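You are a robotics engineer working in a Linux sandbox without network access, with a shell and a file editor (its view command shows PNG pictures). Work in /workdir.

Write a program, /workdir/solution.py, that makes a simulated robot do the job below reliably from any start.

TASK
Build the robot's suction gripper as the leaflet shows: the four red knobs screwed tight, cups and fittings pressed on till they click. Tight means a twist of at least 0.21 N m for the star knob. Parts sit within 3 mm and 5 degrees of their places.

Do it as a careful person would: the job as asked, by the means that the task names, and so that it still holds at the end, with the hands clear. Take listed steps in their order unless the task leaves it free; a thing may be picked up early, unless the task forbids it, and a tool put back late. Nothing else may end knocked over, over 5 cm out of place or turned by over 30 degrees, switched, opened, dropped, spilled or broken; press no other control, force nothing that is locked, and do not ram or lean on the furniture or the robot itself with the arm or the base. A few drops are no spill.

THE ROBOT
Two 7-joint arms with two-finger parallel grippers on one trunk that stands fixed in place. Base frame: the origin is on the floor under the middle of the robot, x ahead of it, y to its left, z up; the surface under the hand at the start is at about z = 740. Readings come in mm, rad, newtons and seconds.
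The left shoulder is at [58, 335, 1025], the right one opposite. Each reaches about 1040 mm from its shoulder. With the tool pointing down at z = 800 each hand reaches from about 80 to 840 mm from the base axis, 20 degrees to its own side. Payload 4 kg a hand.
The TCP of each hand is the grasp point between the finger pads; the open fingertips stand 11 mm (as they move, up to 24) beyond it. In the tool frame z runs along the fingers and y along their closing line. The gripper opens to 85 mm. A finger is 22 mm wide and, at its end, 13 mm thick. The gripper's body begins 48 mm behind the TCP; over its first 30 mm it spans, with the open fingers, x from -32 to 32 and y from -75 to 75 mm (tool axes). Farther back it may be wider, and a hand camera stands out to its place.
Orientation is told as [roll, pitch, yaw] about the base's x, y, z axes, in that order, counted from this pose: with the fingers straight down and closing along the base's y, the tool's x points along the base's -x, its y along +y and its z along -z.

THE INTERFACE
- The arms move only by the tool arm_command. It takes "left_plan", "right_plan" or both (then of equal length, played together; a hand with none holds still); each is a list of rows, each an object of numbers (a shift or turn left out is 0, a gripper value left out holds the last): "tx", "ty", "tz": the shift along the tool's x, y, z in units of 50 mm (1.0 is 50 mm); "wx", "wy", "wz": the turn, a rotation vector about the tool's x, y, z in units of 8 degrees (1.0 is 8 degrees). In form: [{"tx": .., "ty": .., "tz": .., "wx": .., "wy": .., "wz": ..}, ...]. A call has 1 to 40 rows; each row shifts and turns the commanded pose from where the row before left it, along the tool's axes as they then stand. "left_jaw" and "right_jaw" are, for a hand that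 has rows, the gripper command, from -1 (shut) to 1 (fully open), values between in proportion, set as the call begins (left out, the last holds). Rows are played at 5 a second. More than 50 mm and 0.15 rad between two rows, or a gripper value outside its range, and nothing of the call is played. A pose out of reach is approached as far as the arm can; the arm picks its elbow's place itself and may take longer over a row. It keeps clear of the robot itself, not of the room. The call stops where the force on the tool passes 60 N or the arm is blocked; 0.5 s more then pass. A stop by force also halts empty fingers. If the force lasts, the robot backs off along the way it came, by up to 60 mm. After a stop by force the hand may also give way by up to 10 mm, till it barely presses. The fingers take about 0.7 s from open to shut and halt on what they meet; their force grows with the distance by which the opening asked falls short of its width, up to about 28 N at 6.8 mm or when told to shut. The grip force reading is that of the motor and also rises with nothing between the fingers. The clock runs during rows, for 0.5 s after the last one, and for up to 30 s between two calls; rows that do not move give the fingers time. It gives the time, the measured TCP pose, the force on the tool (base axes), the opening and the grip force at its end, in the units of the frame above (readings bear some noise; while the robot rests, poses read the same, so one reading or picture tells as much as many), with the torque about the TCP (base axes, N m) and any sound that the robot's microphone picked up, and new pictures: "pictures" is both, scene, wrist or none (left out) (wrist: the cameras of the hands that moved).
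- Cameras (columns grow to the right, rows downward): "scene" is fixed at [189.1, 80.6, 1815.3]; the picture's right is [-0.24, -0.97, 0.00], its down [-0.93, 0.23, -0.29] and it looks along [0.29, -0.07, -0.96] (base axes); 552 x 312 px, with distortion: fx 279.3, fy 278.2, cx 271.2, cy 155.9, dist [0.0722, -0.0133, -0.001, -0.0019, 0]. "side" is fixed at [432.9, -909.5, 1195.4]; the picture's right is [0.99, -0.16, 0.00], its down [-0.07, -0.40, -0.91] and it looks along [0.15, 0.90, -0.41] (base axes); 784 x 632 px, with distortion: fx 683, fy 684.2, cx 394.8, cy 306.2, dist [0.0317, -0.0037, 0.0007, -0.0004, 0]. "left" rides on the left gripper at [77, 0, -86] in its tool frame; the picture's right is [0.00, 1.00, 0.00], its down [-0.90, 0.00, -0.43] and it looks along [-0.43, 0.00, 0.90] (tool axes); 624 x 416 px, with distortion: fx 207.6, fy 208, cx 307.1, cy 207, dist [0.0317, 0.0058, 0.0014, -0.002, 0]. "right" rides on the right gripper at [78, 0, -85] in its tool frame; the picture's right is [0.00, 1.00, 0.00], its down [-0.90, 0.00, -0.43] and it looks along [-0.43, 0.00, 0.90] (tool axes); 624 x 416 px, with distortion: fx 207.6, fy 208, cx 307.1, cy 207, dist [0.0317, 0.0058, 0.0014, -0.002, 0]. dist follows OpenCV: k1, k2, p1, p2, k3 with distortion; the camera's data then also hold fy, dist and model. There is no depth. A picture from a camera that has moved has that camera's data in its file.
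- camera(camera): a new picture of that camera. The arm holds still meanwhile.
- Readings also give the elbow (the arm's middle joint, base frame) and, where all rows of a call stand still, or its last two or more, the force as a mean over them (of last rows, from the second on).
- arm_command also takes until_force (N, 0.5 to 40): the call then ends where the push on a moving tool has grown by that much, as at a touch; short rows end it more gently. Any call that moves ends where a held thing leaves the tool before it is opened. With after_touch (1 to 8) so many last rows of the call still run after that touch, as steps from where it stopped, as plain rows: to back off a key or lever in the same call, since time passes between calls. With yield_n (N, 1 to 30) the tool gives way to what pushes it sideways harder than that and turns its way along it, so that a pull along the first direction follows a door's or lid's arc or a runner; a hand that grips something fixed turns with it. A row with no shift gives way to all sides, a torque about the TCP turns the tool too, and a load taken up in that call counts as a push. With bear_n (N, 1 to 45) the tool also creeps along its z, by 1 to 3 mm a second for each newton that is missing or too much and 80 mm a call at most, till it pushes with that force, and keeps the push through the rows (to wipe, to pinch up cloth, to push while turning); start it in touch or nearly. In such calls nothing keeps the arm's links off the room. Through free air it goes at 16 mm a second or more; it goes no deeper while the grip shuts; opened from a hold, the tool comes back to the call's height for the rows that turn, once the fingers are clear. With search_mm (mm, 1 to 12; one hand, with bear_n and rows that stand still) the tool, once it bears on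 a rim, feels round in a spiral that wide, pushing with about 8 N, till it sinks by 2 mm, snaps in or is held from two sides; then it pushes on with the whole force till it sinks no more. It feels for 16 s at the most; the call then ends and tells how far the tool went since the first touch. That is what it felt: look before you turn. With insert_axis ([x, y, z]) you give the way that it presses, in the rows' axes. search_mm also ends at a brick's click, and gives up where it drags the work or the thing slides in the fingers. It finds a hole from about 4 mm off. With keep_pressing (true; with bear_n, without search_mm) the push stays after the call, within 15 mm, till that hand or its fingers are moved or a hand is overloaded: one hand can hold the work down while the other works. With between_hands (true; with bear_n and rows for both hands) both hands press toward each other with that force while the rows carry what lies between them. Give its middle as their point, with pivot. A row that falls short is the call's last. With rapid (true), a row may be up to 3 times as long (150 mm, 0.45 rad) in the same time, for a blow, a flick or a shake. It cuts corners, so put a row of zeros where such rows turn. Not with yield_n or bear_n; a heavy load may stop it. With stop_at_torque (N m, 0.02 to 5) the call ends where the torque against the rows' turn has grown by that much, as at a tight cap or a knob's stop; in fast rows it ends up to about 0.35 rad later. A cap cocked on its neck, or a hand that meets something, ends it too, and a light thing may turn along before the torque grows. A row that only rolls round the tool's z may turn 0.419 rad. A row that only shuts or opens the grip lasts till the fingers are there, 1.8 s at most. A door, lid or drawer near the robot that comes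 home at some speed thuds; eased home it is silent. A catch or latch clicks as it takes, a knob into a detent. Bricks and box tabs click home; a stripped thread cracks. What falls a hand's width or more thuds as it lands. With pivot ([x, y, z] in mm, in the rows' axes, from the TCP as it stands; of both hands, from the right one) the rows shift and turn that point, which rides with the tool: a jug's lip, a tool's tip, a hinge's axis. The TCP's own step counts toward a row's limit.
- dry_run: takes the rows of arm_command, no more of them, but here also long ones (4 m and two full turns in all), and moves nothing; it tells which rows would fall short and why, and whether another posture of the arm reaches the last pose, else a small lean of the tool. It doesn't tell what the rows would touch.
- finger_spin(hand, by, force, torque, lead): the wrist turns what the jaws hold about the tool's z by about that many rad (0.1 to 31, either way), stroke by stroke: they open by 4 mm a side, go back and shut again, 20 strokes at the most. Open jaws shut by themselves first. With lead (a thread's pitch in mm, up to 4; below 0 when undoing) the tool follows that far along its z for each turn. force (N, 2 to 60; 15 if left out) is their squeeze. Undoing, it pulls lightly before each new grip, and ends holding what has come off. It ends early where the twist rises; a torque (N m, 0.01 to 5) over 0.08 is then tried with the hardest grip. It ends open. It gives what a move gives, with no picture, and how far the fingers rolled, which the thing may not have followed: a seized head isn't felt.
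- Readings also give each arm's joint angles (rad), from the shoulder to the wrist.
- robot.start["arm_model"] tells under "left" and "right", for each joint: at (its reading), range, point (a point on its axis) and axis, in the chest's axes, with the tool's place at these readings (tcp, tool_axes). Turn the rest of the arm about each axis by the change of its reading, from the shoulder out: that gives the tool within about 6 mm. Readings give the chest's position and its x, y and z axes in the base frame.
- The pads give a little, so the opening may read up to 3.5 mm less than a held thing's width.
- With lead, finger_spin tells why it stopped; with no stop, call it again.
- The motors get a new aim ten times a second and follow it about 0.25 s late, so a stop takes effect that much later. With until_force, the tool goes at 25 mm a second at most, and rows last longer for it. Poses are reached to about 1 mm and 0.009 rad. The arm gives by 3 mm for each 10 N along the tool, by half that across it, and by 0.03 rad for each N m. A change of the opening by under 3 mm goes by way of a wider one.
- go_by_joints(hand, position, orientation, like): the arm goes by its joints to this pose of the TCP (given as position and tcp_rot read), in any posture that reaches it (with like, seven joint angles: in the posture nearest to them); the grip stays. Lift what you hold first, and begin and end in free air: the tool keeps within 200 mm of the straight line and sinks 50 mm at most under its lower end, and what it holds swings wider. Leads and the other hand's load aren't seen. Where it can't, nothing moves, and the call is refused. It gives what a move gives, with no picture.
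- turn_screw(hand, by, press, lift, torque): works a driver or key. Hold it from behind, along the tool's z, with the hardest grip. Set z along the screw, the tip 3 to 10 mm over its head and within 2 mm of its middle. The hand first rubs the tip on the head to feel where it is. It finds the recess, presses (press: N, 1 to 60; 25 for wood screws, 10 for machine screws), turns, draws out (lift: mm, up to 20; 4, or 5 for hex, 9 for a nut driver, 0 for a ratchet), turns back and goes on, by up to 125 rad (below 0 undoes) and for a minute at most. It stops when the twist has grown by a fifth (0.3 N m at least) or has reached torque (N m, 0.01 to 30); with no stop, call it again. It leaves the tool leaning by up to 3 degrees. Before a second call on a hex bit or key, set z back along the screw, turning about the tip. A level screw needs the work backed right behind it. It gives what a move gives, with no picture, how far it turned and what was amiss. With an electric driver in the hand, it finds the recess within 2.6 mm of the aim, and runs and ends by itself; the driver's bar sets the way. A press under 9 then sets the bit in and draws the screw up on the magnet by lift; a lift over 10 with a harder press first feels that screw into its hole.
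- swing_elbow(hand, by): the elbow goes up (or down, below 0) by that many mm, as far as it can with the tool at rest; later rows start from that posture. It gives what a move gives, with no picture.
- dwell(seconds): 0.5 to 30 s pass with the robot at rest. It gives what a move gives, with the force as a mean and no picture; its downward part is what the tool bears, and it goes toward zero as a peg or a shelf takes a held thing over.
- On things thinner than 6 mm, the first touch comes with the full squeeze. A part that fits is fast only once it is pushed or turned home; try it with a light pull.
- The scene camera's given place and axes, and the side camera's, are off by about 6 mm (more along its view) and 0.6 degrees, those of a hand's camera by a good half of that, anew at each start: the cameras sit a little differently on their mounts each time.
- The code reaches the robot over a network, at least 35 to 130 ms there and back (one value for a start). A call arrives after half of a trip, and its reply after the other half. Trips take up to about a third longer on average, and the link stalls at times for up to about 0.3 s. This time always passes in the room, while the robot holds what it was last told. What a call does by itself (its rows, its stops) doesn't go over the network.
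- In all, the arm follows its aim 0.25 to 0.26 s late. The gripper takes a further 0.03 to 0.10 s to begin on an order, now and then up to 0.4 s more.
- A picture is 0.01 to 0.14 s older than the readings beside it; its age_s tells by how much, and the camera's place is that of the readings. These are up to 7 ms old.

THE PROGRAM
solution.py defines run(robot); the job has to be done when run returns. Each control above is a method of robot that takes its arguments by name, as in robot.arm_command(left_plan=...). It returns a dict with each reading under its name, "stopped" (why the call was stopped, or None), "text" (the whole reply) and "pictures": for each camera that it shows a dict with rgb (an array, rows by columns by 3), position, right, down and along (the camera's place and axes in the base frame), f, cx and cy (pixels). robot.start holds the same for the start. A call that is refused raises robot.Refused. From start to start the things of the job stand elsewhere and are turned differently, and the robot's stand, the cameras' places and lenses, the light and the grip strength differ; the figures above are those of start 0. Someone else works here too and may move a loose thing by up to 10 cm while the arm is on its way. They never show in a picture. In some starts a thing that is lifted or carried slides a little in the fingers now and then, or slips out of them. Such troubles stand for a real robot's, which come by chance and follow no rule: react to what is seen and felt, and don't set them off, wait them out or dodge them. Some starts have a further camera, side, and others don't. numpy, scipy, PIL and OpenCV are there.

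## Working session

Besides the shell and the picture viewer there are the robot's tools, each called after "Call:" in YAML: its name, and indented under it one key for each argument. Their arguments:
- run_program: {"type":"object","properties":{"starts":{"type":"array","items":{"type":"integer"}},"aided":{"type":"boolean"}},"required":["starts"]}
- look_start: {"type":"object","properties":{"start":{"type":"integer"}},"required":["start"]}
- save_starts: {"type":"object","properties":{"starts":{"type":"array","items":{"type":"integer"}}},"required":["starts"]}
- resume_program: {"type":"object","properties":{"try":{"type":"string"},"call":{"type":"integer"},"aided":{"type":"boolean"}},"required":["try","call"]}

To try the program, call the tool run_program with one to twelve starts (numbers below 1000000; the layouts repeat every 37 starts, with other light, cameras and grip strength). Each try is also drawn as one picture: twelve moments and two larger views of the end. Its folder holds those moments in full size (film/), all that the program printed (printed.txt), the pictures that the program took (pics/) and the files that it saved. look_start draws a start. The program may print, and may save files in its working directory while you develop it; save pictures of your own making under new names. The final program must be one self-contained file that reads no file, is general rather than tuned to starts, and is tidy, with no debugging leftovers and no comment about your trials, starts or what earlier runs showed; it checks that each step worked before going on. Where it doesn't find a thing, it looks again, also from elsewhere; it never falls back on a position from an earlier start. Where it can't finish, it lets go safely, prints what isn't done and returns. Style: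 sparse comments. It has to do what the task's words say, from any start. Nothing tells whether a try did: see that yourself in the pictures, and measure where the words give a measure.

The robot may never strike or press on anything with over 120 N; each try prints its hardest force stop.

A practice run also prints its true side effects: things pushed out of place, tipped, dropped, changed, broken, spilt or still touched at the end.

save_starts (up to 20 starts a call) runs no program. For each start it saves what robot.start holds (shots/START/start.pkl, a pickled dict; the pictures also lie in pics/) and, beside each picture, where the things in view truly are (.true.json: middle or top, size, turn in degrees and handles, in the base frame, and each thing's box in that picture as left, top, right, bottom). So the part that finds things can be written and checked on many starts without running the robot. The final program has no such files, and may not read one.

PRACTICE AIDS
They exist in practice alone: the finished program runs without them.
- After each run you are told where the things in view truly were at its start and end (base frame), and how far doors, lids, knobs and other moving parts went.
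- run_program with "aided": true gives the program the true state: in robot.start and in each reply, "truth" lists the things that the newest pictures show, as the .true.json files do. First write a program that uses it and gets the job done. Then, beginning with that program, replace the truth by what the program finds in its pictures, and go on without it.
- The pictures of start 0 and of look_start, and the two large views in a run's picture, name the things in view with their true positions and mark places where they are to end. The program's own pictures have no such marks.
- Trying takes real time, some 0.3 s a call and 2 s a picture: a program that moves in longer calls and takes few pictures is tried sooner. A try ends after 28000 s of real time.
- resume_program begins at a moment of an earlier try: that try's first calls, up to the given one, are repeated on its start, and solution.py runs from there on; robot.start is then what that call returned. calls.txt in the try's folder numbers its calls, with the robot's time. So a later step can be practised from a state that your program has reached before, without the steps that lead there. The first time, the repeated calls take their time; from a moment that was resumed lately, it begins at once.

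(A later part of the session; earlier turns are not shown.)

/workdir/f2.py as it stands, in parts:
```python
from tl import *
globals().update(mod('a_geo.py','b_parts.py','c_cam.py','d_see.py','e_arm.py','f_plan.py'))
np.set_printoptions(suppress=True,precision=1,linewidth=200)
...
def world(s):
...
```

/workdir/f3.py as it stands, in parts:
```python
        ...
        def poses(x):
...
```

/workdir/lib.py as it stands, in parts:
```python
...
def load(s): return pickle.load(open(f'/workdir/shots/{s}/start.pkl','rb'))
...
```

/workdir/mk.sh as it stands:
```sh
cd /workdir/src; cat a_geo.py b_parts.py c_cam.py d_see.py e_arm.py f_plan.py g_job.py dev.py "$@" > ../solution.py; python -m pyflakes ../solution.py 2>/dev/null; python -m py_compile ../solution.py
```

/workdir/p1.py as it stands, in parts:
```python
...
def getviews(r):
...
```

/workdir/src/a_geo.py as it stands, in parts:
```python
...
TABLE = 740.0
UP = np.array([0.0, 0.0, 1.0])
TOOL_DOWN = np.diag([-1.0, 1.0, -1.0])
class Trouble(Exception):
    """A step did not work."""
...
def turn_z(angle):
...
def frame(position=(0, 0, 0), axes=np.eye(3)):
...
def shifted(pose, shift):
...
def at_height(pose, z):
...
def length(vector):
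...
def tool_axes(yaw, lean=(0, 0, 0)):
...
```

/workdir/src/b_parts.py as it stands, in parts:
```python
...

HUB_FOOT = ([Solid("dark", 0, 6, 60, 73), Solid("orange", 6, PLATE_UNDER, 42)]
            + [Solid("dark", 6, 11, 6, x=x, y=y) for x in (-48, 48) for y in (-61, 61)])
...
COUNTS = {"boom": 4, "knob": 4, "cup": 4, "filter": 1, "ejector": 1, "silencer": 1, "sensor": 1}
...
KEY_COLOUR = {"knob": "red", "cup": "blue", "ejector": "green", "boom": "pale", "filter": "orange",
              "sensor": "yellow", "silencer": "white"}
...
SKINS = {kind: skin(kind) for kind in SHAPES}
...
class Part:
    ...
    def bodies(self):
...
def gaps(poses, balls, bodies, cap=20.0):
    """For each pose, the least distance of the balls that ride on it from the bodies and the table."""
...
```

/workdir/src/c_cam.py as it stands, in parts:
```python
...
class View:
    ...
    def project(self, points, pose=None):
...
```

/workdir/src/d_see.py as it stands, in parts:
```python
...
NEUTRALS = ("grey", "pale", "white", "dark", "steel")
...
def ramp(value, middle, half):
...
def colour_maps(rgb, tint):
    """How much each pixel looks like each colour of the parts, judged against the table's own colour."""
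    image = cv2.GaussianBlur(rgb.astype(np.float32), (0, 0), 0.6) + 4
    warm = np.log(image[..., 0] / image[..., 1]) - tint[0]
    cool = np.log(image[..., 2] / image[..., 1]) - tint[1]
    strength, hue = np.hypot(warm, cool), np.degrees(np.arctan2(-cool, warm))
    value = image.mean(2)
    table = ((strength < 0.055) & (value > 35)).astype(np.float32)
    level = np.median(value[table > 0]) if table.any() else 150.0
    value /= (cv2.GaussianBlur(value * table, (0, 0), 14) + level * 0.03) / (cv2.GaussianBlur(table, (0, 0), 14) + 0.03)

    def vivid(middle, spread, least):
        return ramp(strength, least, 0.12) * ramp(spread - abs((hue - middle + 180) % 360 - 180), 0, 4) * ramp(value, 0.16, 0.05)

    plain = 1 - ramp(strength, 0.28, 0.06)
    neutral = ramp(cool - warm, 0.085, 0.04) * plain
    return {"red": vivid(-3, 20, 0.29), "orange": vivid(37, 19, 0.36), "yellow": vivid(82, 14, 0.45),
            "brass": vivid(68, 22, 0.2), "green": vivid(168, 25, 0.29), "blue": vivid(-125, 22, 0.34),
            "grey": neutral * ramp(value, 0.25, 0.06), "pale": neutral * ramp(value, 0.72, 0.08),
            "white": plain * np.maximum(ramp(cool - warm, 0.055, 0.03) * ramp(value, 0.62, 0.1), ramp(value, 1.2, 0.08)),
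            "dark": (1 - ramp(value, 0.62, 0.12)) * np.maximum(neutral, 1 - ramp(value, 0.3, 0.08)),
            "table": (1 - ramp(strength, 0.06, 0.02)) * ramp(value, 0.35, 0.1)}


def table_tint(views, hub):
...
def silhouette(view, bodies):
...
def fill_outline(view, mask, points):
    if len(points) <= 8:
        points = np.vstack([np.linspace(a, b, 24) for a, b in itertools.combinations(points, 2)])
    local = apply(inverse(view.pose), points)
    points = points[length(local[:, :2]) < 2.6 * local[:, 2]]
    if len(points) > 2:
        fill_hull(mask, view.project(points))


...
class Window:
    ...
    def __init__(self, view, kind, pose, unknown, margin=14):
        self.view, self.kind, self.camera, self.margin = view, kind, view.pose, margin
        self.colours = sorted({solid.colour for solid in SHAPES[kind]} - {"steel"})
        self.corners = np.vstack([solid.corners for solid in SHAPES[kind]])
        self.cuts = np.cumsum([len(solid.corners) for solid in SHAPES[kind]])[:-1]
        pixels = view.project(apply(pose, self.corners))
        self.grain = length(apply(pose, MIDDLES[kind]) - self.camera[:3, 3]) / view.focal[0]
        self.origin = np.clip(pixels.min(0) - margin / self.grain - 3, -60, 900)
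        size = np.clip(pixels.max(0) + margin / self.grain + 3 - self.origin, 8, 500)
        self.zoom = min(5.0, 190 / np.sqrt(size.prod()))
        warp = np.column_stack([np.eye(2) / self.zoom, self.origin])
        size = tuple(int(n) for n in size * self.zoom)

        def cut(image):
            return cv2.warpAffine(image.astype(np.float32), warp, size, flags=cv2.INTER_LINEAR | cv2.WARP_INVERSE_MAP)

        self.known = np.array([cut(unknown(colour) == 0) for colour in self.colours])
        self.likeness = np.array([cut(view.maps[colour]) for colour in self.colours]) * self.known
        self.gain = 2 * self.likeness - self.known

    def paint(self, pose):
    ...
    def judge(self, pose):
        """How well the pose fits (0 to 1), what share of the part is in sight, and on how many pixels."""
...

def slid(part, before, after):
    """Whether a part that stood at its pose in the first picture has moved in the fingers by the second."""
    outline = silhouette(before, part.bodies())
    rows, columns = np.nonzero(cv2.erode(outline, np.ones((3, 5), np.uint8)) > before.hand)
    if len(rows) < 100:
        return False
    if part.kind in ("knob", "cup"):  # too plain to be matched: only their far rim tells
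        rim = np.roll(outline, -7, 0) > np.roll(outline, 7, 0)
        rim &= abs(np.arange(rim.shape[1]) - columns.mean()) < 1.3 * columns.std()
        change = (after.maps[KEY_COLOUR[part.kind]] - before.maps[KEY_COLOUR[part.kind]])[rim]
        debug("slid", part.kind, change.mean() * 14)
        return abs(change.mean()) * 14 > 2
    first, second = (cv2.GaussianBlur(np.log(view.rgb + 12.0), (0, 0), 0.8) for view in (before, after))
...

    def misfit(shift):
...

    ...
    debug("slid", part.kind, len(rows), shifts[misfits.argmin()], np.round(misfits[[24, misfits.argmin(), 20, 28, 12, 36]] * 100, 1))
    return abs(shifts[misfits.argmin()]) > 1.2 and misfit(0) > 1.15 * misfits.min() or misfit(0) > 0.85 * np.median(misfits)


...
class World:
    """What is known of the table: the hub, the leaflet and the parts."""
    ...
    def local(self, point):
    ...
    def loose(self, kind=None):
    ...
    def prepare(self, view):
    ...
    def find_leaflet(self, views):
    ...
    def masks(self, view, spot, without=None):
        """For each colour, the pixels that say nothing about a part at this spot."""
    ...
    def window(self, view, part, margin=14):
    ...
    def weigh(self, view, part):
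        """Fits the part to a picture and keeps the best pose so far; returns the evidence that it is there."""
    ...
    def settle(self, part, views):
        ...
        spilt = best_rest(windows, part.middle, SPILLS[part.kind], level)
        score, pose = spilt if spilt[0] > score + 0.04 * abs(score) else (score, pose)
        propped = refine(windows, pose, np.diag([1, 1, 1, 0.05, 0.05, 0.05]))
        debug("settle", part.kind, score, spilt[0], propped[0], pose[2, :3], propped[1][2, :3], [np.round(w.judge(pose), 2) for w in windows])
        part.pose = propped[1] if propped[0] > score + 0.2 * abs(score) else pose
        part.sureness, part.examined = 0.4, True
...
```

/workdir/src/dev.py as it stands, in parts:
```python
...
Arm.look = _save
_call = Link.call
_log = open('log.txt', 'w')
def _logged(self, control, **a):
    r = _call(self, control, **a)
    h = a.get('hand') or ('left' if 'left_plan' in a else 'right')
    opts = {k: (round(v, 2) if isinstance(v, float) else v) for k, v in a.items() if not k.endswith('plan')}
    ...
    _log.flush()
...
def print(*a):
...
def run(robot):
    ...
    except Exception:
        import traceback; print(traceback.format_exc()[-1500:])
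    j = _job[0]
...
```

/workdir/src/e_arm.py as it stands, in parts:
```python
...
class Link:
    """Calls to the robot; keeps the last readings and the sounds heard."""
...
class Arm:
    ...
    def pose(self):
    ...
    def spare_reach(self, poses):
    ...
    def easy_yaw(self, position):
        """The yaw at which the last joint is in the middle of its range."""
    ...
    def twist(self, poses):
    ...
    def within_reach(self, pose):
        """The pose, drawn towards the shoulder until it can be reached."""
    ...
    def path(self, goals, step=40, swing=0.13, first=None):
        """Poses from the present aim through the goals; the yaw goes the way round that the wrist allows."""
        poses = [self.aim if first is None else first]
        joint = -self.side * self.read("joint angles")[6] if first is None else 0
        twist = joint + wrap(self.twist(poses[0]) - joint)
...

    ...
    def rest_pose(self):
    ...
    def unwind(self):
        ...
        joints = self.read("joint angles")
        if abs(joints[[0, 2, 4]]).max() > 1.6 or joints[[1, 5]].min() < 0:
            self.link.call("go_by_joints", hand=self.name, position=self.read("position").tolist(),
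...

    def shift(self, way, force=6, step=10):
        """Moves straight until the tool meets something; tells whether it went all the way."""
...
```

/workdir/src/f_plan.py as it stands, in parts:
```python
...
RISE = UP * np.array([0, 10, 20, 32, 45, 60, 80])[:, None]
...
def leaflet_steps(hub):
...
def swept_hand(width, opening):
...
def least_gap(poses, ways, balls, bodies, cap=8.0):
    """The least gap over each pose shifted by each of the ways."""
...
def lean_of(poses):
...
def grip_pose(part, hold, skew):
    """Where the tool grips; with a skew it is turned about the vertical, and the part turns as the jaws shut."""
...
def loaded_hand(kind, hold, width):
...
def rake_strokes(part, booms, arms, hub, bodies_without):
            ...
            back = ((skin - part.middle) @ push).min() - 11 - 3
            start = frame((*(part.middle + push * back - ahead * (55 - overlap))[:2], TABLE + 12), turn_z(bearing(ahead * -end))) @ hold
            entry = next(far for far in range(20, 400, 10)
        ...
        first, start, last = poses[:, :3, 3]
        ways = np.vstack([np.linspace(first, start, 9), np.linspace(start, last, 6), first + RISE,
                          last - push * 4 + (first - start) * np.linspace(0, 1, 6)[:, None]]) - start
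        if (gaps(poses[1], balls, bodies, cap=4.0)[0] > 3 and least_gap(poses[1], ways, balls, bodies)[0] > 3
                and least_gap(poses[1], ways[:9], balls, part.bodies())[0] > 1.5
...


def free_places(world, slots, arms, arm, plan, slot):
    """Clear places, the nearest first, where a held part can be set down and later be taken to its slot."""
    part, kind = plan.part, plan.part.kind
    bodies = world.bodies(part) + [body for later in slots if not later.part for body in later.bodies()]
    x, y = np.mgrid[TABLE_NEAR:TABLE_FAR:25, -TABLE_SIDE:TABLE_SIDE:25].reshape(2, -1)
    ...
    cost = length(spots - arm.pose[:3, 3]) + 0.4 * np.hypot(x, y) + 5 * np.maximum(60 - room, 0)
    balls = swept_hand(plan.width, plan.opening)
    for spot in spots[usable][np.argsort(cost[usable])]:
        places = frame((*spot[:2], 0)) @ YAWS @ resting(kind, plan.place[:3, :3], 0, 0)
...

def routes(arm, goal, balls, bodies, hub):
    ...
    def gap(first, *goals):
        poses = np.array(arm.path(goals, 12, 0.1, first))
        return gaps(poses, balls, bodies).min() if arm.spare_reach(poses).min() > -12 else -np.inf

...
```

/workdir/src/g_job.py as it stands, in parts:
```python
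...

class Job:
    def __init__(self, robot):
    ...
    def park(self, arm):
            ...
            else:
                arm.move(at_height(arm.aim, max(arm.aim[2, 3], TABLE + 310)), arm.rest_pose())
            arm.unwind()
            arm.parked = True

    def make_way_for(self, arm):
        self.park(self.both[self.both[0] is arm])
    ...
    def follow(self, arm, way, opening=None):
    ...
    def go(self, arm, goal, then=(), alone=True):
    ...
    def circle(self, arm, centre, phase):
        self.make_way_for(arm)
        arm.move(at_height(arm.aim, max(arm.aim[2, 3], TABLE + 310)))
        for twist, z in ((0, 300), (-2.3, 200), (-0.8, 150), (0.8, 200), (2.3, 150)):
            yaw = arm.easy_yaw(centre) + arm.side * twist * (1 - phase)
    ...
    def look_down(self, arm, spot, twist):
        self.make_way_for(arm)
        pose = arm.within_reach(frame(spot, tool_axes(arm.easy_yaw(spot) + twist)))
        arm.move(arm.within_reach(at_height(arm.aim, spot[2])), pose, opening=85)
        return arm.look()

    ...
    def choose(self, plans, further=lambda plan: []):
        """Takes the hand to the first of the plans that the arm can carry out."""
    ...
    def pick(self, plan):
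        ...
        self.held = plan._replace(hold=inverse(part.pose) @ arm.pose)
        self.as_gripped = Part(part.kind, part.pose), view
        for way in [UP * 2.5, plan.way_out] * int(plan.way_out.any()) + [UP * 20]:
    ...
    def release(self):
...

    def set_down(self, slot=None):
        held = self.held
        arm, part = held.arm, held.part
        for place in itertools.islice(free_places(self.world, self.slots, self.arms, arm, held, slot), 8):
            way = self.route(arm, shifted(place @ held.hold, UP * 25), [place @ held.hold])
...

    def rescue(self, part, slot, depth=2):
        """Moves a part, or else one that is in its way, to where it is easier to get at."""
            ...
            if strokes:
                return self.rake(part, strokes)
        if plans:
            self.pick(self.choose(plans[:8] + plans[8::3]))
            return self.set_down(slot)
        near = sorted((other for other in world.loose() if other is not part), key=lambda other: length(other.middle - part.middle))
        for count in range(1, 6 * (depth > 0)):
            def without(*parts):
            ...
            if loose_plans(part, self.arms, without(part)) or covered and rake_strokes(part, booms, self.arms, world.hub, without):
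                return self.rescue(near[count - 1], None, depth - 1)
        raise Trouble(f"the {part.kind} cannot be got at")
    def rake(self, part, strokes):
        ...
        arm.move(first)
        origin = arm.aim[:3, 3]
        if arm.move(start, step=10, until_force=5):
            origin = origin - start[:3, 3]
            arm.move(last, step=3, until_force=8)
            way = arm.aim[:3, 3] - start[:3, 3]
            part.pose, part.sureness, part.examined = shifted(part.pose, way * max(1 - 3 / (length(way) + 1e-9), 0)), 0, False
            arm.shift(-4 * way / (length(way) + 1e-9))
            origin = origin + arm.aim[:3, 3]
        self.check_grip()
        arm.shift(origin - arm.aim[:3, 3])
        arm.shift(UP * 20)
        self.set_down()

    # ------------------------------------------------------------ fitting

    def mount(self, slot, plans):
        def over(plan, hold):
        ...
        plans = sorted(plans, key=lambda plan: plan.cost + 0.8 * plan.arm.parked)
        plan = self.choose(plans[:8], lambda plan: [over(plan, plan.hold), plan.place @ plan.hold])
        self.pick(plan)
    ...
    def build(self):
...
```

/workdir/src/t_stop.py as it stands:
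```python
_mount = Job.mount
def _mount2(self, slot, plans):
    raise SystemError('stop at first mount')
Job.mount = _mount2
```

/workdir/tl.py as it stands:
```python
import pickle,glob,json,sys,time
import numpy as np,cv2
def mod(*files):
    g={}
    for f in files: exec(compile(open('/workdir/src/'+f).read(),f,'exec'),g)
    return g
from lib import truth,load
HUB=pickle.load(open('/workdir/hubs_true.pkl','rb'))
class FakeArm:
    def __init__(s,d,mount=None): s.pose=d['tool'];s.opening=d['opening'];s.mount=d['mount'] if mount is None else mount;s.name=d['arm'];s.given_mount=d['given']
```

View /workdir/v/a.png

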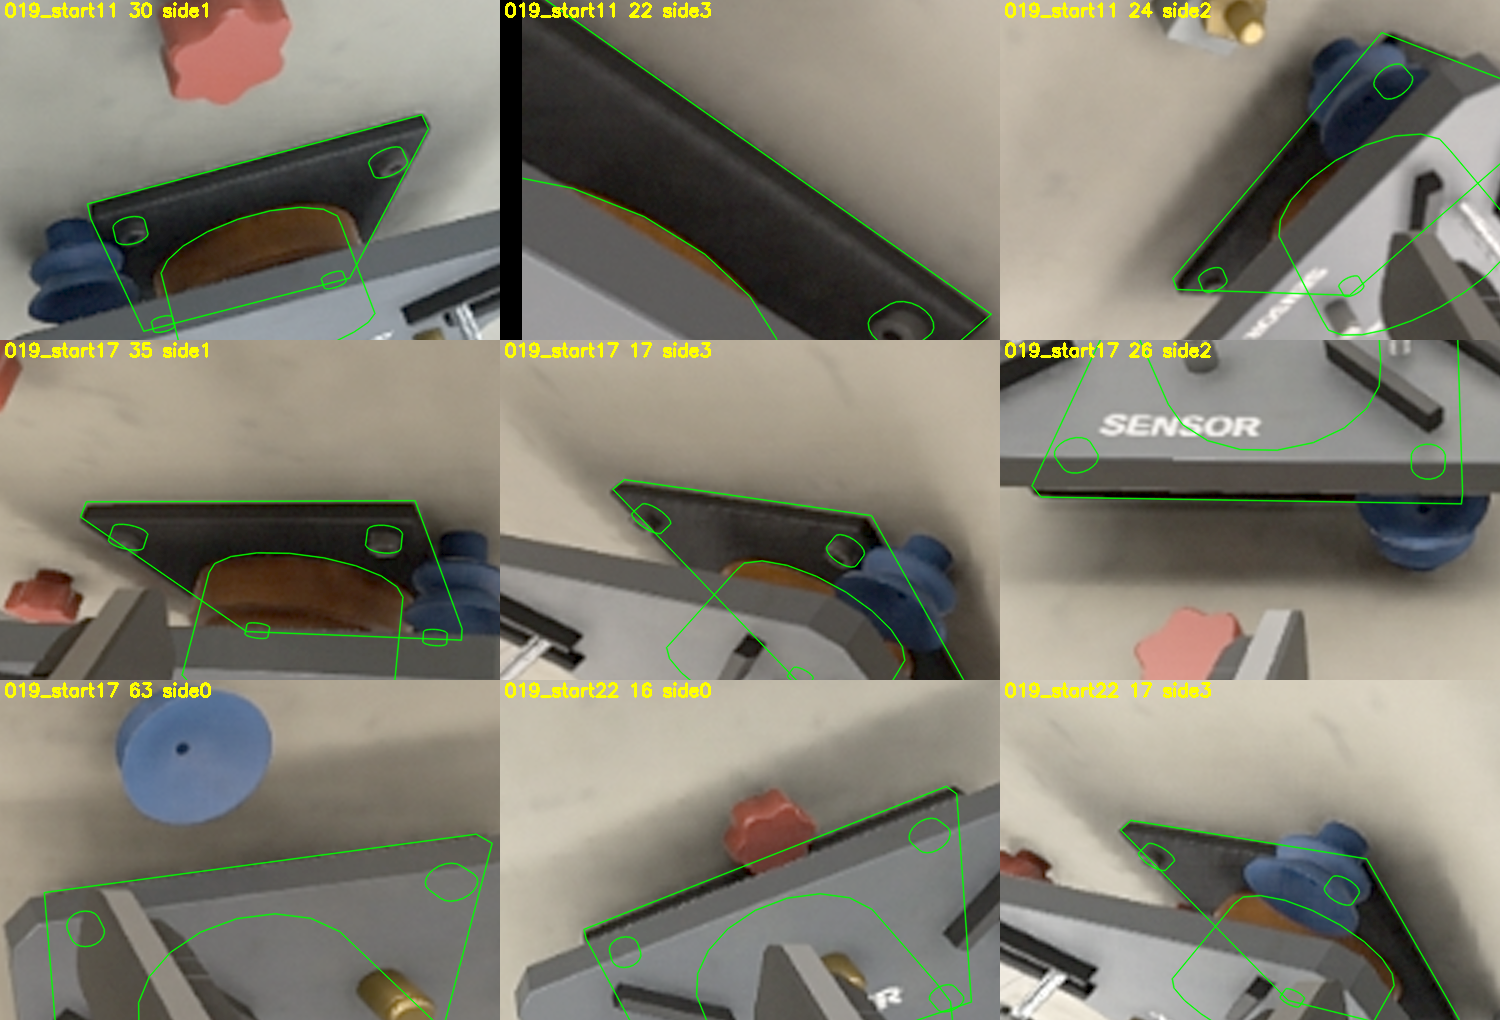

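```bash
cd /workdir; sed -i 's/Solid("orange", 6, PLATE_UNDER, 42)\]/Solid("orange", 6, PLATE_UNDER, 44)]/' src/b_parts.py; cat > q7.py <<'E'
from p1 import *
# evidence for true parts in every view
def kindof(n): return next((k for k in COUNTS if k in n),None)
def setup(r):
    V,arms=getviews(r);hub=pickle.load(open(f'runs/{r}/hub.pkl','rb'));w=World(hub)
    for a in arms.values(): w.tints[a]=table_tint([v for v in V[:16] if v.arm is a],hub)
    for v in V[:16]: w.prepare(v)
    w.find_leaflet(V[:16]);return V,w
def true_parts(r,i,old=()):
    d=pickle.load(open(f'runs/{r}/v{i:03d}.pkl','rb'));P=[]
    for t in d['truth']:
        k=kindof(t['name'])
        if k:
            p=Part(k,frame(np.array(t['centre'])-UP*SKINS[k][:,2].max()/2,turn_z(np.radians(t['yaw']))));p.mounted=t['centre'][2]>800;p.tilt=t['tilt'];P.append(p)
    return P
if __name__=='__main__':
  for r in sys.argv[1:]:
    V,w=setup(r);n=0
    for i,v in enumerate(V[:60]):
        w.prepare(v);w.parts=true_parts(r,i)
        if 15<v.opening<45 and min(length(p.middle-v.tool[:3,3]) for p in w.parts)<50: continue
        for p in w.loose():
            if length(p.middle-v.pose[:3,3])<330:
                t=p.pose;e=w.weigh(v,p);n+=1;d=length((p.pose-t)[:3,3]);p.pose=t
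                if e<-0.02 or (d>4 and p.sureness>.15): print(r[4:],i,p.kind,w.local(p.middle),'e %.2f d %.1f sure %.2f'%(e,d,p.sureness),np.round(w.window(v,p).judge(t),2).tolist())
    print(r,n)
E
python q7.py 019_start11 019_start17 019_start2 019_start33 019_start22
```

```text
start11 22 cup [-70.6  58.4  15. ] e -0.06 d 0.0 sure 0.00 [0.0, 0.44, 1047.73]
start11 25 cup [-70.6  58.4  15. ] e -0.22 d 0.0 sure 0.00 [0.05, 0.65, 2920.58]
start11 31 cup [-70.6  58.4  15. ] e -0.06 d 0.0 sure 0.00 [0.39, 0.92, 1515.71]
start11 39 boom [-156.6  407.9    8.8] e 0.28 d 4.9 sure 0.42 [0.8, 1.0, 2001.45]
start11 56 sensor [-164.4  -90.    23. ] e 0.52 d 4.4 sure 0.89 [0.8, 0.92, 2714.61]
019_start11 196
start17 29 cup [72.5 42.5 15. ] e -0.09 d 0.0 sure 0.00 [0.0, 0.54, 1325.43]
start17 33 cup [ -31.6 -194.6   15. ] e 0.19 d 4.6 sure 0.29 [0.66, 1.0, 1005.69]
019_start17 217
019_start2 150
start33 11 sensor [ -72.3 -219.7   23. ] e 0.37 d 4.5 sure 0.66 [0.83, 0.93, 1989.37]
019_start33 81
start22 30 ejector [ -64.3 -271.6   20. ] e 0.15 d 5.3 sure 0.27 [0.67, 0.83, 2089.12]
019_start22 233
```

```bash
cd /workdir; cat > q8.py <<'E'
from q7 import *
out=[]
for a in sys.argv[1:]:
    r,i,k,x,y=a.split(',');i=int(i);V,w=setup(r);v=w.prepare(V[i]);w.parts=true_parts(r,i)
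    p=min([p for p in w.parts if p.kind==k],key=lambda p:length(w.local(p.middle)[:2]-[float(x),float(y)]))
    cx,cy=v.project(p.middle).astype(int);c=KEY_COLOUR[k]
    m=v.maps[c];u=w.masks(v,p.middle,p)(c)
    crop=lambda im:cv2.resize(np.pad(im,((60,60),(60,60),(0,0)))[cy:cy+120,cx:cx+120],None,fx=3,fy=3,interpolation=cv2.INTER_NEAREST)
    out.append(np.vstack([crop(np.clip((v.rgb[:,:,::-1]/255.)**.6*255,0,255).astype(np.uint8)),crop(np.stack([u*120,m*255,silhouette(v,p.bodies())*120],2).astype(np.uint8))]))
    s=(silhouette(v,p.bodies())>u);px=v.rgb[s];print(a,np.percentile(px,[20,50,80],axis=0).tolist(),w.tints[v.arm])
cv2.imwrite('v/a.png',np.hstack(out))
E
python q8.py 019_start11,22,cup,-70,58 019_start11,25,cup,-70,58 019_start11,31,cup,-70,58 019_start17,29,cup,72,42
```

```text
019_start11,22,cup,-70,58 [[93.0, 92.0, 92.0], [102.0, 101.0, 100.0], [104.0, 102.0, 103.0]] [ 0.1 -0.1]
019_start11,25,cup,-70,58 [[36.0, 38.0, 39.0], [87.0, 94.0, 100.0], [92.0, 100.0, 107.0]] [-0.  -0.1]
019_start11,31,cup,-70,58 [[3.0, 5.0, 12.0], [5.0, 9.0, 17.0], [13.0, 20.0, 32.0]] [-0.  -0.1]
019_start17,29,cup,72,42 [[105.0, 105.0, 101.0], [109.0, 109.0, 104.0], [111.0, 111.0, 107.0]] [ 0.1 -0.2]
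```

View /workdir/v/a.png

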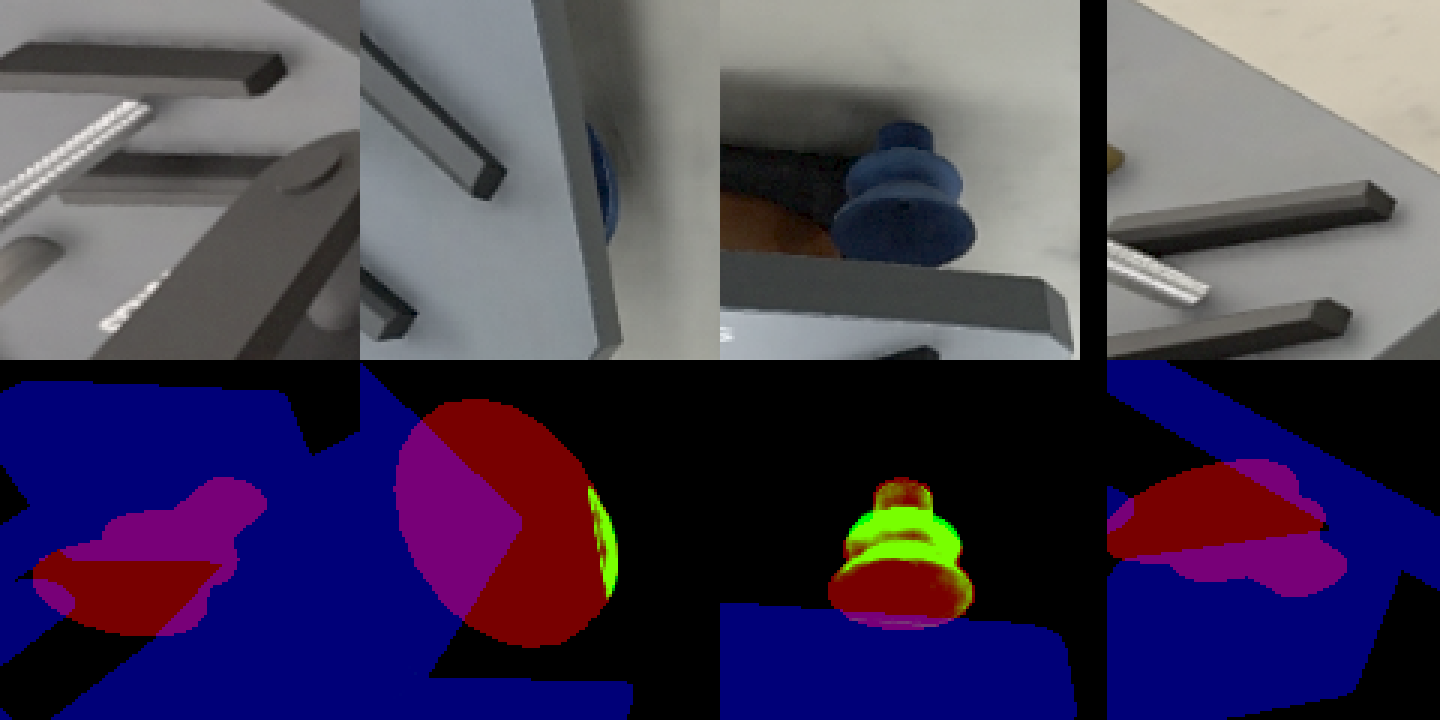

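```bash
cd /workdir; cat > ed.py <<'E'
def sub(f,a,b,n=1):
    s=open('/workdir/src/'+f).read();assert s.count(a)>=1,(f,a);open('/workdir/src/'+f,'w').write(s.replace(a,b) if n==0 else s.replace(a,b,n))
E
python - <<'E'
from ed import sub
sub('d_see.py',"""    if len(points) <= 8:
        points = np.vstack([np.linspace(a, b, 24) for a, b in itertools.combinations(points, 2)])
""","""    if np.ptp(points, axis=0).max() > 100 and len(points) <= 40:
        corners = points[::max(len(points) // 8, 1)]
        points = np.vstack([points] + [np.linspace(a, b, 40) for a, b in itertools.combinations(corners, 2)])
""")
sub('d_see.py',"""            "table": (1 - ramp""","""            "shade": 1 - ramp(value, 0.16, 0.05), "table": (1 - ramp""")
sub('d_see.py',"""        self.gain = 2 * self.likeness - self.known
""","""        self.known[[colour not in NEUTRALS for colour in self.colours]] *= 1 - cut(view.maps["shade"])
        self.gain = 2 * self.likeness - self.known
""")
sub('d_see.py',"""def slid(part, before, after):""","""def slid(part, before, hidden, after):""")
sub('d_see.py',"""np.ones((3, 5), np.uint8)) > before.hand)""","""np.ones((3, 5), np.uint8)) > hidden)""")
sub('d_see.py',"""        rim &= abs(np.arange(rim.shape[1]) - columns.mean()) < 1.3 * columns.std()
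""","""        rim &= abs(np.arange(rim.shape[1]) - columns.mean()) < 1.3 * columns.std()
""")
sub('d_see.py',"return abs(change.mean()) * 14 > 2","return abs(change.mean()) * 14 > 2 and hidden[rim].mean() < 0.1")
sub('d_see.py',"return abs(shifts[misfits.argmin()]) > 1.2 and misfit(0) > 1.15 * misfits.min() or misfit(0) > 0.85 * np.median(misfits)",
 "return abs(shifts[misfits.argmin()]) > (1.2 if misfit(0) > 1.15 * misfits.min() else 3)")
sub('d_see.py',"""        score, pose = spilt if spilt[0] > score + 0.04 * abs(score) else (score, pose)
""","""        doubt = 0.04 + 0.3 * (1 - max(window.judge(pose)[1] for window in windows))
        score, pose = spilt if spilt[0] > score + doubt * abs(score) else (score, pose)
""")
sub('d_see.py',"score + 0.2 * abs(score)","score + (0.16 + doubt) * abs(score)")
sub('g_job.py',"self.as_gripped = Part(part.kind, part.pose), view","""self.as_gripped = Part(part.kind, part.pose), view, world.masks(view, part.middle, part)("red" if part.kind == "knob" else "blue")""")
# moving before the table is known
sub('g_job.py',"""                arm.move(at_height(arm.aim, max(arm.aim[2, 3], TABLE + 310)), arm.rest_pose())
""","""                self.fly(arm, arm.rest_pose())
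""")
sub('g_job.py',"""    def make_way_for(self, arm):""","""    def fly(self, arm, *goals):
        \"\"\"Moves high above the table, for as long as it is not known what stands there.\"\"\"
        up = at_height(arm.aim, max(arm.aim[2, 3], TABLE + 300))
        self.follow(arm, [arm.within_reach(pose) for pose in (up, *goals)], opening=85)

    def make_way_for(self, arm):""")
sub('g_job.py',"""        arm.move(at_height(arm.aim, max(arm.aim[2, 3], TABLE + 310)))
        for twist""","""        self.fly(arm)
        for twist""")
sub('g_job.py',"""        pose = arm.within_reach(frame(spot, tool_axes(arm.easy_yaw(spot) + twist)))
        arm.move(arm.within_reach(at_height(arm.aim, spot[2])), pose, opening=85)
""","""        self.fly(arm, frame(spot, tool_axes(arm.easy_yaw(spot) + twist)))
""")
sub('e_arm.py',"abs(joints[[0, 2, 4]]).max() > 1.6","abs(joints[[0, 2, 4]]).max() > 1.9")
# rake
sub('f_plan.py',"[:2], TABLE + 12), turn_z","[:2], TABLE + 14.5), turn_z")
sub('f_plan.py',"""gaps(poses[1], balls, bodies, cap=4.0)[0] > 3 and least_gap(poses[1], ways, balls, bodies)[0] > 3""","""gaps(poses[1], balls, bodies, cap=4.0)[0] > 2.2 and least_gap(poses[1], ways, balls, bodies)[0] > 2.2""")
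sub('f_plan.py',"def free_places(world, slots, arms, arm, plan, slot):","def free_places(world, slots, arms, plan, slot, avoid):")
sub('f_plan.py',"    part, kind = plan.part, plan.part.kind\n    bodies = world.bodies(part) + [body for later","    arm, part, kind = plan.arm, plan.part, plan.part.kind\n    bodies = world.bodies(part) + [body for later")
sub('f_plan.py',"""    balls = swept_hand(plan.width, plan.opening)
    for spot in spots""","""    for other in avoid:
        cost += 1000 * (length(spots - other.middle) < 230 + radius)
    balls = swept_hand(plan.width, plan.opening)
    for spot in spots""")
sub('g_job.py',"def set_down(self, slot=None):","def set_down(self, slot=None, avoid=()):")
sub('g_job.py',"self.arms, arm, held, slot), 8)","self.arms, held, slot, avoid), 8)")
sub('g_job.py',"def rescue(self, part, slot, depth=2):","def rescue(self, part, slot, behind=()):")
sub('g_job.py',"return self.set_down(slot)","return self.set_down(slot, behind)")
sub('g_job.py',"range(1, 6 * (depth > 0))","range(1, min(len(near), 6) * (len(behind) < 2))")
sub('g_job.py',"self.rescue(near[count - 1], None, depth - 1)","self.rescue(near[count - 1], None, (*behind, part))")
sub('g_job.py',"for other in world.loose() if other is not part), key","for other in world.loose() if other not in (part, *behind)), key")
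sub('g_job.py',"return self.rake(part, strokes)","return self.rake(part, another_first(strokes, part))")
sub('g_job.py',"self.choose(plans[:8] + plans[8::3])","self.choose(another_first(plans[:8] + plans[8::3], part))")
sub('g_job.py',"self.choose(plans[:8], lambda","self.choose(another_first(plans[:8], plans[0].part), lambda")
sub('g_job.py',"""        if arm.move(start, step=10, until_force=5):
""","""        entered = arm.move(start, step=10, until_force=5)
        if entered:
""")
sub('g_job.py',"""        arm.shift(UP * 20)
        self.set_down()
""","""        arm.shift(UP * 20)
        self.set_down(avoid=[part])
        if not entered:
            part.sureness = 0
            raise Trouble(f"the boom did not get behind the {part.kind}")
""")
sub('g_job.py',"""class Job:""","""def another_first(choices, part):
    first = part.failures // 2 % len(choices)
    return choices[first:] + choices[:first]


class Job:""")
sub('dev.py',"""    h = a.get('hand')""","""    if r.get('time', 0) > LIMIT[0]: raise SystemError('time limit')
    h = a.get('hand')""")
sub('dev.py',"_call = Link.call","_call = Link.call\nLIMIT = [2200]")
sub('dev.py',"print(traceback.format_exc()[-1500:])","e = traceback.format_exc(); print(e[-60:] if 'SystemError' in e else e[-1200:])")
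E
echo "LIMIT[0] = 750" >> src/t_stop.py
cat > s1.py <<'E'
# planner-only simulation: s1.py layouts... (m12 = mirrored)
from tl import *
G=mod('a_geo.py','b_parts.py','c_cam.py','d_see.py','e_arm.py','f_plan.py','g_job.py');G['debug']=lambda *a:None;globals().update(G)
import f2
np.set_printoptions(suppress=True,precision=0,linewidth=200)
class L: pass
class Done(Exception): pass
def make(name):
    s=int(name.lstrip('m'));w0,_=f2.world(s);lk=L();lk.state=load(s)
    M=np.diag([1,-1,1,1.]) if name[0]=='m' else np.eye(4);mir=lambda T:M@T@M
    w=World(mir(w0.hub));w.leaflet=mir(w0.leaflet);w.parts=[Part(p.kind,mir(p.pose),1) for p in w0.parts]
    j=Sim.__new__(Sim);j.link=lk;j.both=[SimArm(lk,n) for n in('left','right')];j.world=w;j.held=None;j.slots=leaflet_steps(w.hub);j.log=[]
    j.arms=[a for a in j.both if a.spare_reach(frame(w.hub[:3,3]+UP*130,TOOL_DOWN))>-25];j.random=np.random.default_rng(0)
    for a in j.both: a.at=a.aim=a.rest_pose();a.parked=True;a.open=85
    return j
class SimArm(Arm):
    at=None
    pose=property(lambda s:s.at if s.at is not None else Arm.pose.fget(s))
    opening=property(lambda s:s.open)
    def read(s,w): return np.array([0,.5,0,1.4,0,1.4,-s.side*s.twist(s.aim)]) if w=='joint angles' else Arm.read(s,w)
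    def can_follow(s,g): return True
    def move(s,*g,**k): s.at=s.aim=g[-1];s.parked=False;return True
    def set_jaws(s,o): s.open=o;return o
    def unwind(s): pass
class Sim(Job):
    def look(s,arm): pass
    def look_at(s,*a,**k): pass
    def search(s): pass
    def examine(s,p): p.examined=True;p.sureness=1
    def check_hold(s): return True
    def check_grip(s): pass
    def pick(s,plan):
        T=grip_pose(plan.part,plan.hold,plan.skew);plan.arm.move(shifted(T,plan.way_out+UP*22));plan.arm.open=plan.width;s.held=plan
        s.log.append('%s:%s%s'%(plan.part.kind[:3],plan.arm.name[0],'/%.0f'%np.degrees(lean_of(T)) if lean_of(T)>.3 else ''))
    def rake(s,part,strokes): s.log.append('RAKE(%s %.1f)'%(part.kind,strokes[0].plan.cost));Job.rake(s,part,strokes)
    def mount(s,slot,plans):
        plans=sorted(plans,key=lambda p:p.cost+.8*p.arm.parked);plan=s.choose(plans[:8]);s.pick(plan);s.log.pop()
        s.go(plan.arm,shifted(plan.place@plan.hold,UP*(slot.entry+18)));plan.arm.move(plan.place@plan.hold)
        p=plan.part;p.pose,p.mounted,slot.part=shifted(slot.pose,-UP*6*(p.kind=='knob')),True,p;s.release();s.log.append('.')
    def step(s,slot):
        s.n=getattr(s,'n',0)+1
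        if s.n>40: raise Done
        Job.step(s,slot)
    def survey(s): pass
if __name__=='__main__':
  for name in sys.argv[1:]:
    j=make(name);t0=time.time();G['print']=lambda m:j.log.append('['+m[:44]+']')
    try: j.build();r='ok'
    except (Trouble,Done) as e: r='FAIL '+str(e)
    print(name,r,'%.0fs'%(time.time()-t0),' '.join(j.log).replace('. ','.')[:420],flush=True)
E
(timeout 560 python s1.py 22 35 11 17 2 4 > o1.txt 2>&1 &  timeout 560 python s1.py 16 21 25 29 27 33 1 > o2.txt 2>&1; wait); cat o1.txt o2.txt
```

```text
22 FAIL a boom could not be fitted 29s kno:l boo:l cup:r/60 RAKE(knob 3.0) boo:l [there is no place to set the boom down; tryi] [there is no place to set the boom down.] [there is no place to set the boom down.] [there is no clear way for the arm; trying ag] [there is no clear way for the arm; trying ag] [there is no clear way for the arm; trying ag] [the arm cannot take any of the planned grips] [the arm cannot take any of the planned grips] [the arm can
35 ok 22s cup:r boo:r fil:l/20 RAKE(silencer 0.8) boo:r ................
11 ok 15s kno:l/40 RAKE(cup 1.3) boo:l ................
17 ok 18s kno:l/20 kno:l/20 cup:r/60 RAKE(cup 1.6) boo:l cup:l ................
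2 ok 15s eje:r kno:r kno:l kno:r/30 RAKE(knob 0.5) boo:r kno:r ................
4 ok 20s boo:l/20 kno:r RAKE(knob 1.3) boo:l kno:l kno:l/40 ................
16 FAIL a boom could not be fitted 57s kno:r/20 boo:l/20 kno:r fil:r/20 RAKE(cup 5.6) boo:r [there is no place to set the boom down; tryi] [there is no place to set the boom down.] [there is no place to set the boom down.] [there is no clear way for the arm; trying ag] [there is no clear way for the arm; trying ag] [there is no clear way for the arm; trying ag] [there is no clear way for the arm; trying ag] [there is no clear way for the arm; trying ag] [
21 ok 81s kno:r/20 boo:l/20 kno:l [the cup cannot be got at; trying again.] RAKE(cup 1.3) boo:l cup:r/20 kno:l RAKE(cup 3.2) boo:l ................
25 ok 16s kno:l/20 kno:l cup:r cup:r/40 RAKE(knob 0.3) boo:l kno:r ................
29 ok 9s boo:l sen:l/60 ................
27 ok 9s eje:l cup:l ................
33 ok 16s boo:r/50 kno:r/20 ................
1 ok 10s kno:l cup:l kno:l sil:l sen:l/20 ................
```

```bash
cd /workdir; cat > s2.py <<'E'
from s1 import *
j=make(sys.argv[1]);G['print']=lambda m:0
def sd(slot=None,avoid=()):
    try: Job.set_down(j,slot,avoid)
    except Trouble:
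        h=j.held;a=h.arm;print('hold',h.hold[:3],'at',a.aim[:3,3],np.degrees(lean_of(a.aim)))
        P=list(itertools.islice(free_places(j.world,j.slots,j.arms,h,slot,avoid),8));print(len(P),[p[:3,3] for p in P])
        b=loaded_hand('boom',h.hold,22);B=j.world.bodies(h.part);print('gap now',gaps(a.aim,b,B),[gaps(shifted(a.aim,UP*z),b,B)[0].round(1) for z in(-20,-10,5,10,20,40,60)])
        raise Done
j.set_down=sd
try:j.build()
except Done:pass
E
python s2.py 22; python s2.py 16
```

```text
hold [[ 1. -0.  0. 44.]
 [-0. -1.  0.  0.]
 [ 0.  0. -1. 30.]] at [751.  78. 805.] 0.0
8 [array([650., 375., 740.]), array([400., 250., 740.]), array([675., 400., 740.]), array([650., 400., 740.]), array([400., 275., 740.]), array([700., 425., 740.]), array([675., 425., 740.]), array([400., 300., 740.])]
gap now [17.] [np.float64(2.4), np.float64(10.5), np.float64(20.0), np.float64(20.0), np.float64(20.0), np.float64(20.0), np.float64(20.0)]
hold [[ 1. -0.  0. 40.]
 [-0. -1. -0.  0.]
 [ 0.  0. -1. 30.]] at [ 841. -181.  804.] 14.323944878270618
8 [array([ 650., -475.,  740.]), array([ 675., -500.,  740.]), array([ 700., -525.,  740.]), array([ 675., -525.,  740.]), array([ 650., -450.,  740.]), array([ 775., -550.,  740.]), array([ 750., -550.,  740.]), array([ 725., -525.,  740.])]
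gap now [16.] [np.float64(6.7), np.float64(11.5), np.float64(18.7), np.float64(20.0), np.float64(20.0), np.float64(20.0), np.float64(20.0)]
```

```bash
cd /workdir; python - <<'E'
s=open('s2.py').read().replace("        raise Done","""        goal=shifted(P[0]@h.hold,UP*25);print('spare',a.spare_reach(a.aim),a.spare_reach(goal),a.twist(a.aim),a.twist(goal),gaps(goal,b,B))
        for z in(0,50,120,230):
            up=a.within_reach(at_height(a.aim,a.aim[2,3]+z));over=a.within_reach(at_height(goal,up[2,3]))
            for f,g in((a.aim,up),(up,over),(over,goal)):
                p=np.array(a.path([g],12,.1,f));print(z,gaps(p,b,B).min().round(1),a.spare_reach(p).min().round(),end=' | ')
            print()
        raise Done""");open('s2.py','w').write(s)
E
python s2.py 22 | tail -5;python s2.py 16 | tail -5
```

```text
spare -16.712174456743696 86.4953609348413 1.193560600902341 0.32292523443148013 [20.]
0 14.5 -17.0 | 0 5.2 3.0 | 0 20.0 85.0 | 
50 17.3 -17.0 | 50 20.0 5.0 | 50 20.0 76.0 | 
120 17.3 -17.0 | 120 20.0 8.0 | 120 20.0 58.0 | 
230 17.3 -17.0 | 230 20.0 4.0 | 230 20.0 16.0 | 
spare -31.26582711382332 147.66057170864667 -1.030106385278616 -0.41478530355655074 [20.]
0 16.3 -31.0 | 0 -0.7 8.0 | 0 20.0 146.0 | 
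50 16.3 -31.0 | 50 20.0 1.0 | 50 20.0 138.0 | 
120 16.3 -31.0 | 120 20.0 5.0 | 120 20.0 118.0 | 
230 16.3 -31.0 | 230 20.0 3.0 | 230 20.0 74.0 | 
```

```bash
cd /workdir; python - <<'E'
from ed import sub
sub('f_plan.py',"""        ways = np.vstack([np.linspace(first, start, 9), np.linspace(start, last, 6), first + RISE,
                          last - push * 4 + (first - start) * np.linspace(0, 1, 6)[:, None]]) - start
        if (gaps(poses[1], balls, bodies, cap=4.0)[0] > 2.2 and least_gap""","""        ways = np.vstack([np.linspace(first, start, 9), np.linspace(start, last, 6), first + RISE]) - start
        if (gaps(poses[1], balls, bodies, cap=4.0)[0] > 2.2 and least_gap""")
sub('f_plan.py',"arm.spare_reach(poses).min() > -12 else","arm.spare_reach(poses).min() > min(arm.spare_reach(start), 0) - 12 else")
sub('g_job.py',"""        origin = arm.aim[:3, 3]
        entered = arm.move(start, step=10, until_force=5)
        if entered:
            origin = origin - start[:3, 3]
            arm.move(last, step=3, until_force=8)
            way = arm.aim[:3, 3] - start[:3, 3]
            part.pose, part.sureness, part.examined = shifted(part.pose, way * max(1 - 3 / (length(way) + 1e-9), 0)), 0, False
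            arm.shift(-4 * way / (length(way) + 1e-9))
            origin = origin + arm.aim[:3, 3]
        self.check_grip()
        arm.shift(origin - arm.aim[:3, 3])
""","""        entered = arm.move(start, step=10, until_force=5)
        if entered:
            arm.move(last, step=3, until_force=8)
            way = arm.aim[:3, 3] - start[:3, 3]
            part.pose, part.examined = shifted(part.pose, way * max(1 - 3 / (length(way) + 1e-9), 0)), False
            arm.move(start, step=10, until_force=6)
        part.sureness = 0
        arm.move(first, step=10, until_force=6)
        self.check_grip()
""")
sub('g_job.py',"""            part.sureness = 0
            raise Trouble(f"the boom did not get""","""            raise Trouble(f"the boom did not get""")
E
(timeout 575 python s1.py 22 16 0 3 5 6 7 8 9 10 12 13 14 15 18 19 20 23 24 26 28 30 31 32 34 36 > o1.txt 2>&1 &  timeout 575 python s1.py m2 m4 m11 m16 m17 m21 m22 m25 m29 m35 m27 m33 m1 m0 m3 m5 m6 m7 m8 m9 m10 > o2.txt 2>&1; wait); cat o1.txt o2.txt | sed 's/\.\.\.\.\.\.\.\.\.\.\.\.\.\.\.\.//'
```

```text
22 ok 18s kno:l boo:l cup:r/60 RAKE(knob 3.0) boo:l kno:l 
16 ok 23s kno:r/20 boo:l/20 kno:r RAKE(cup 5.6) boo:r cup:r 
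0 ok 7s kno:l eje:r 
3 ok 13s kno:l sen:r kno:l 
5 ok 10s kno:l kno:r kno:l/30 cup:r/50 
6 ok 11s boo:r cup:r/50 
7 ok 8s kno:l 
8 ok 8s cup:r kno:l/50 
9 ok 9s kno:l kno:l/20 kno:l 
10 ok 8s kno:l sil:r/20 kno:l/20 
12 ok 6s boo:l 
13 ok 11s boo:r/50 cup:r/20 cup:r 
14 ok 11s fil:r cup:r cup:r/30 sil:l 
15 ok 11s kno:l kno:l cup:r 
18 ok 12s kno:l/20 eje:r boo:r cup:l/30 
19 ok 13s sen:r boo:l/40 kno:l 
20 ok 4s sil:r 
23 ok 7s cup:l/40 cup:r/50 
24 ok 5s 
26 ok 11s fil:r kno:l cup:l/50 
28 ok 11s kno:l/20 cup:r kno:r 
30 ok 10s kno:l/20 
31 ok 10s eje:r 
32 ok 14s eje:l kno:l 
34 ok 8s sil:l 
36 ok 18s kno:l cup:r cup:l/50 
m2 ok 14s eje:l kno:l kno:r kno:l/30 RAKE(knob 0.5) boo:l kno:l 
m4 ok 53s boo:l/40 kno:l RAKE(knob 1.3) boo:r boo:r kno:l kno:r/40 
m11 ok 12s kno:r/40 RAKE(cup 1.3) boo:r 
m16 ok 25s kno:l/20 boo:r/20 kno:l RAKE(cup 5.3) boo:l cup:l 
m17 ok 15s kno:r/20 kno:r/20 cup:l/60 RAKE(cup 0.8) boo:r cup:r 
m21 ok 19s kno:l/20 boo:r/20 kno:r RAKE(cup 3.0) boo:r RAKE(cup 1.2) boo:r cup:l/20 
m22 ok 13s kno:r boo:r cup:l/60 RAKE(knob 3.2) boo:r kno:r 
m25 ok 13s kno:r/20 kno:r cup:l cup:l/40 RAKE(knob 0.3) boo:r kno:l 
m29 ok 10s boo:r sen:r/60 
m35 ok 11s cup:l boo:l fil:r/20 RAKE(silencer 0.8) boo:l 
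m27 ok 7s eje:r cup:r 
m33 ok 10s boo:l/50 kno:l/20 
m1 ok 15s kno:r cup:r kno:r sil:r sen:r/20 
m0 ok 9s kno:r eje:l 
m3 ok 63s boo:r kno:r sen:l kno:r 
m5 ok 19s boo:r kno:r kno:l kno:l cup:l/50 
m6 ok 9s boo:l cup:l/50 
m7 ok 9s kno:r 
m8 ok 11s cup:l kno:r/50 
m9 ok 10s kno:r kno:r/20 kno:r 
m10 ok 13s kno:r sil:l/20 kno:r/20 
```

```bash
cd /workdir; sh mk.sh t_stop.py
```

```text
(no output)
```

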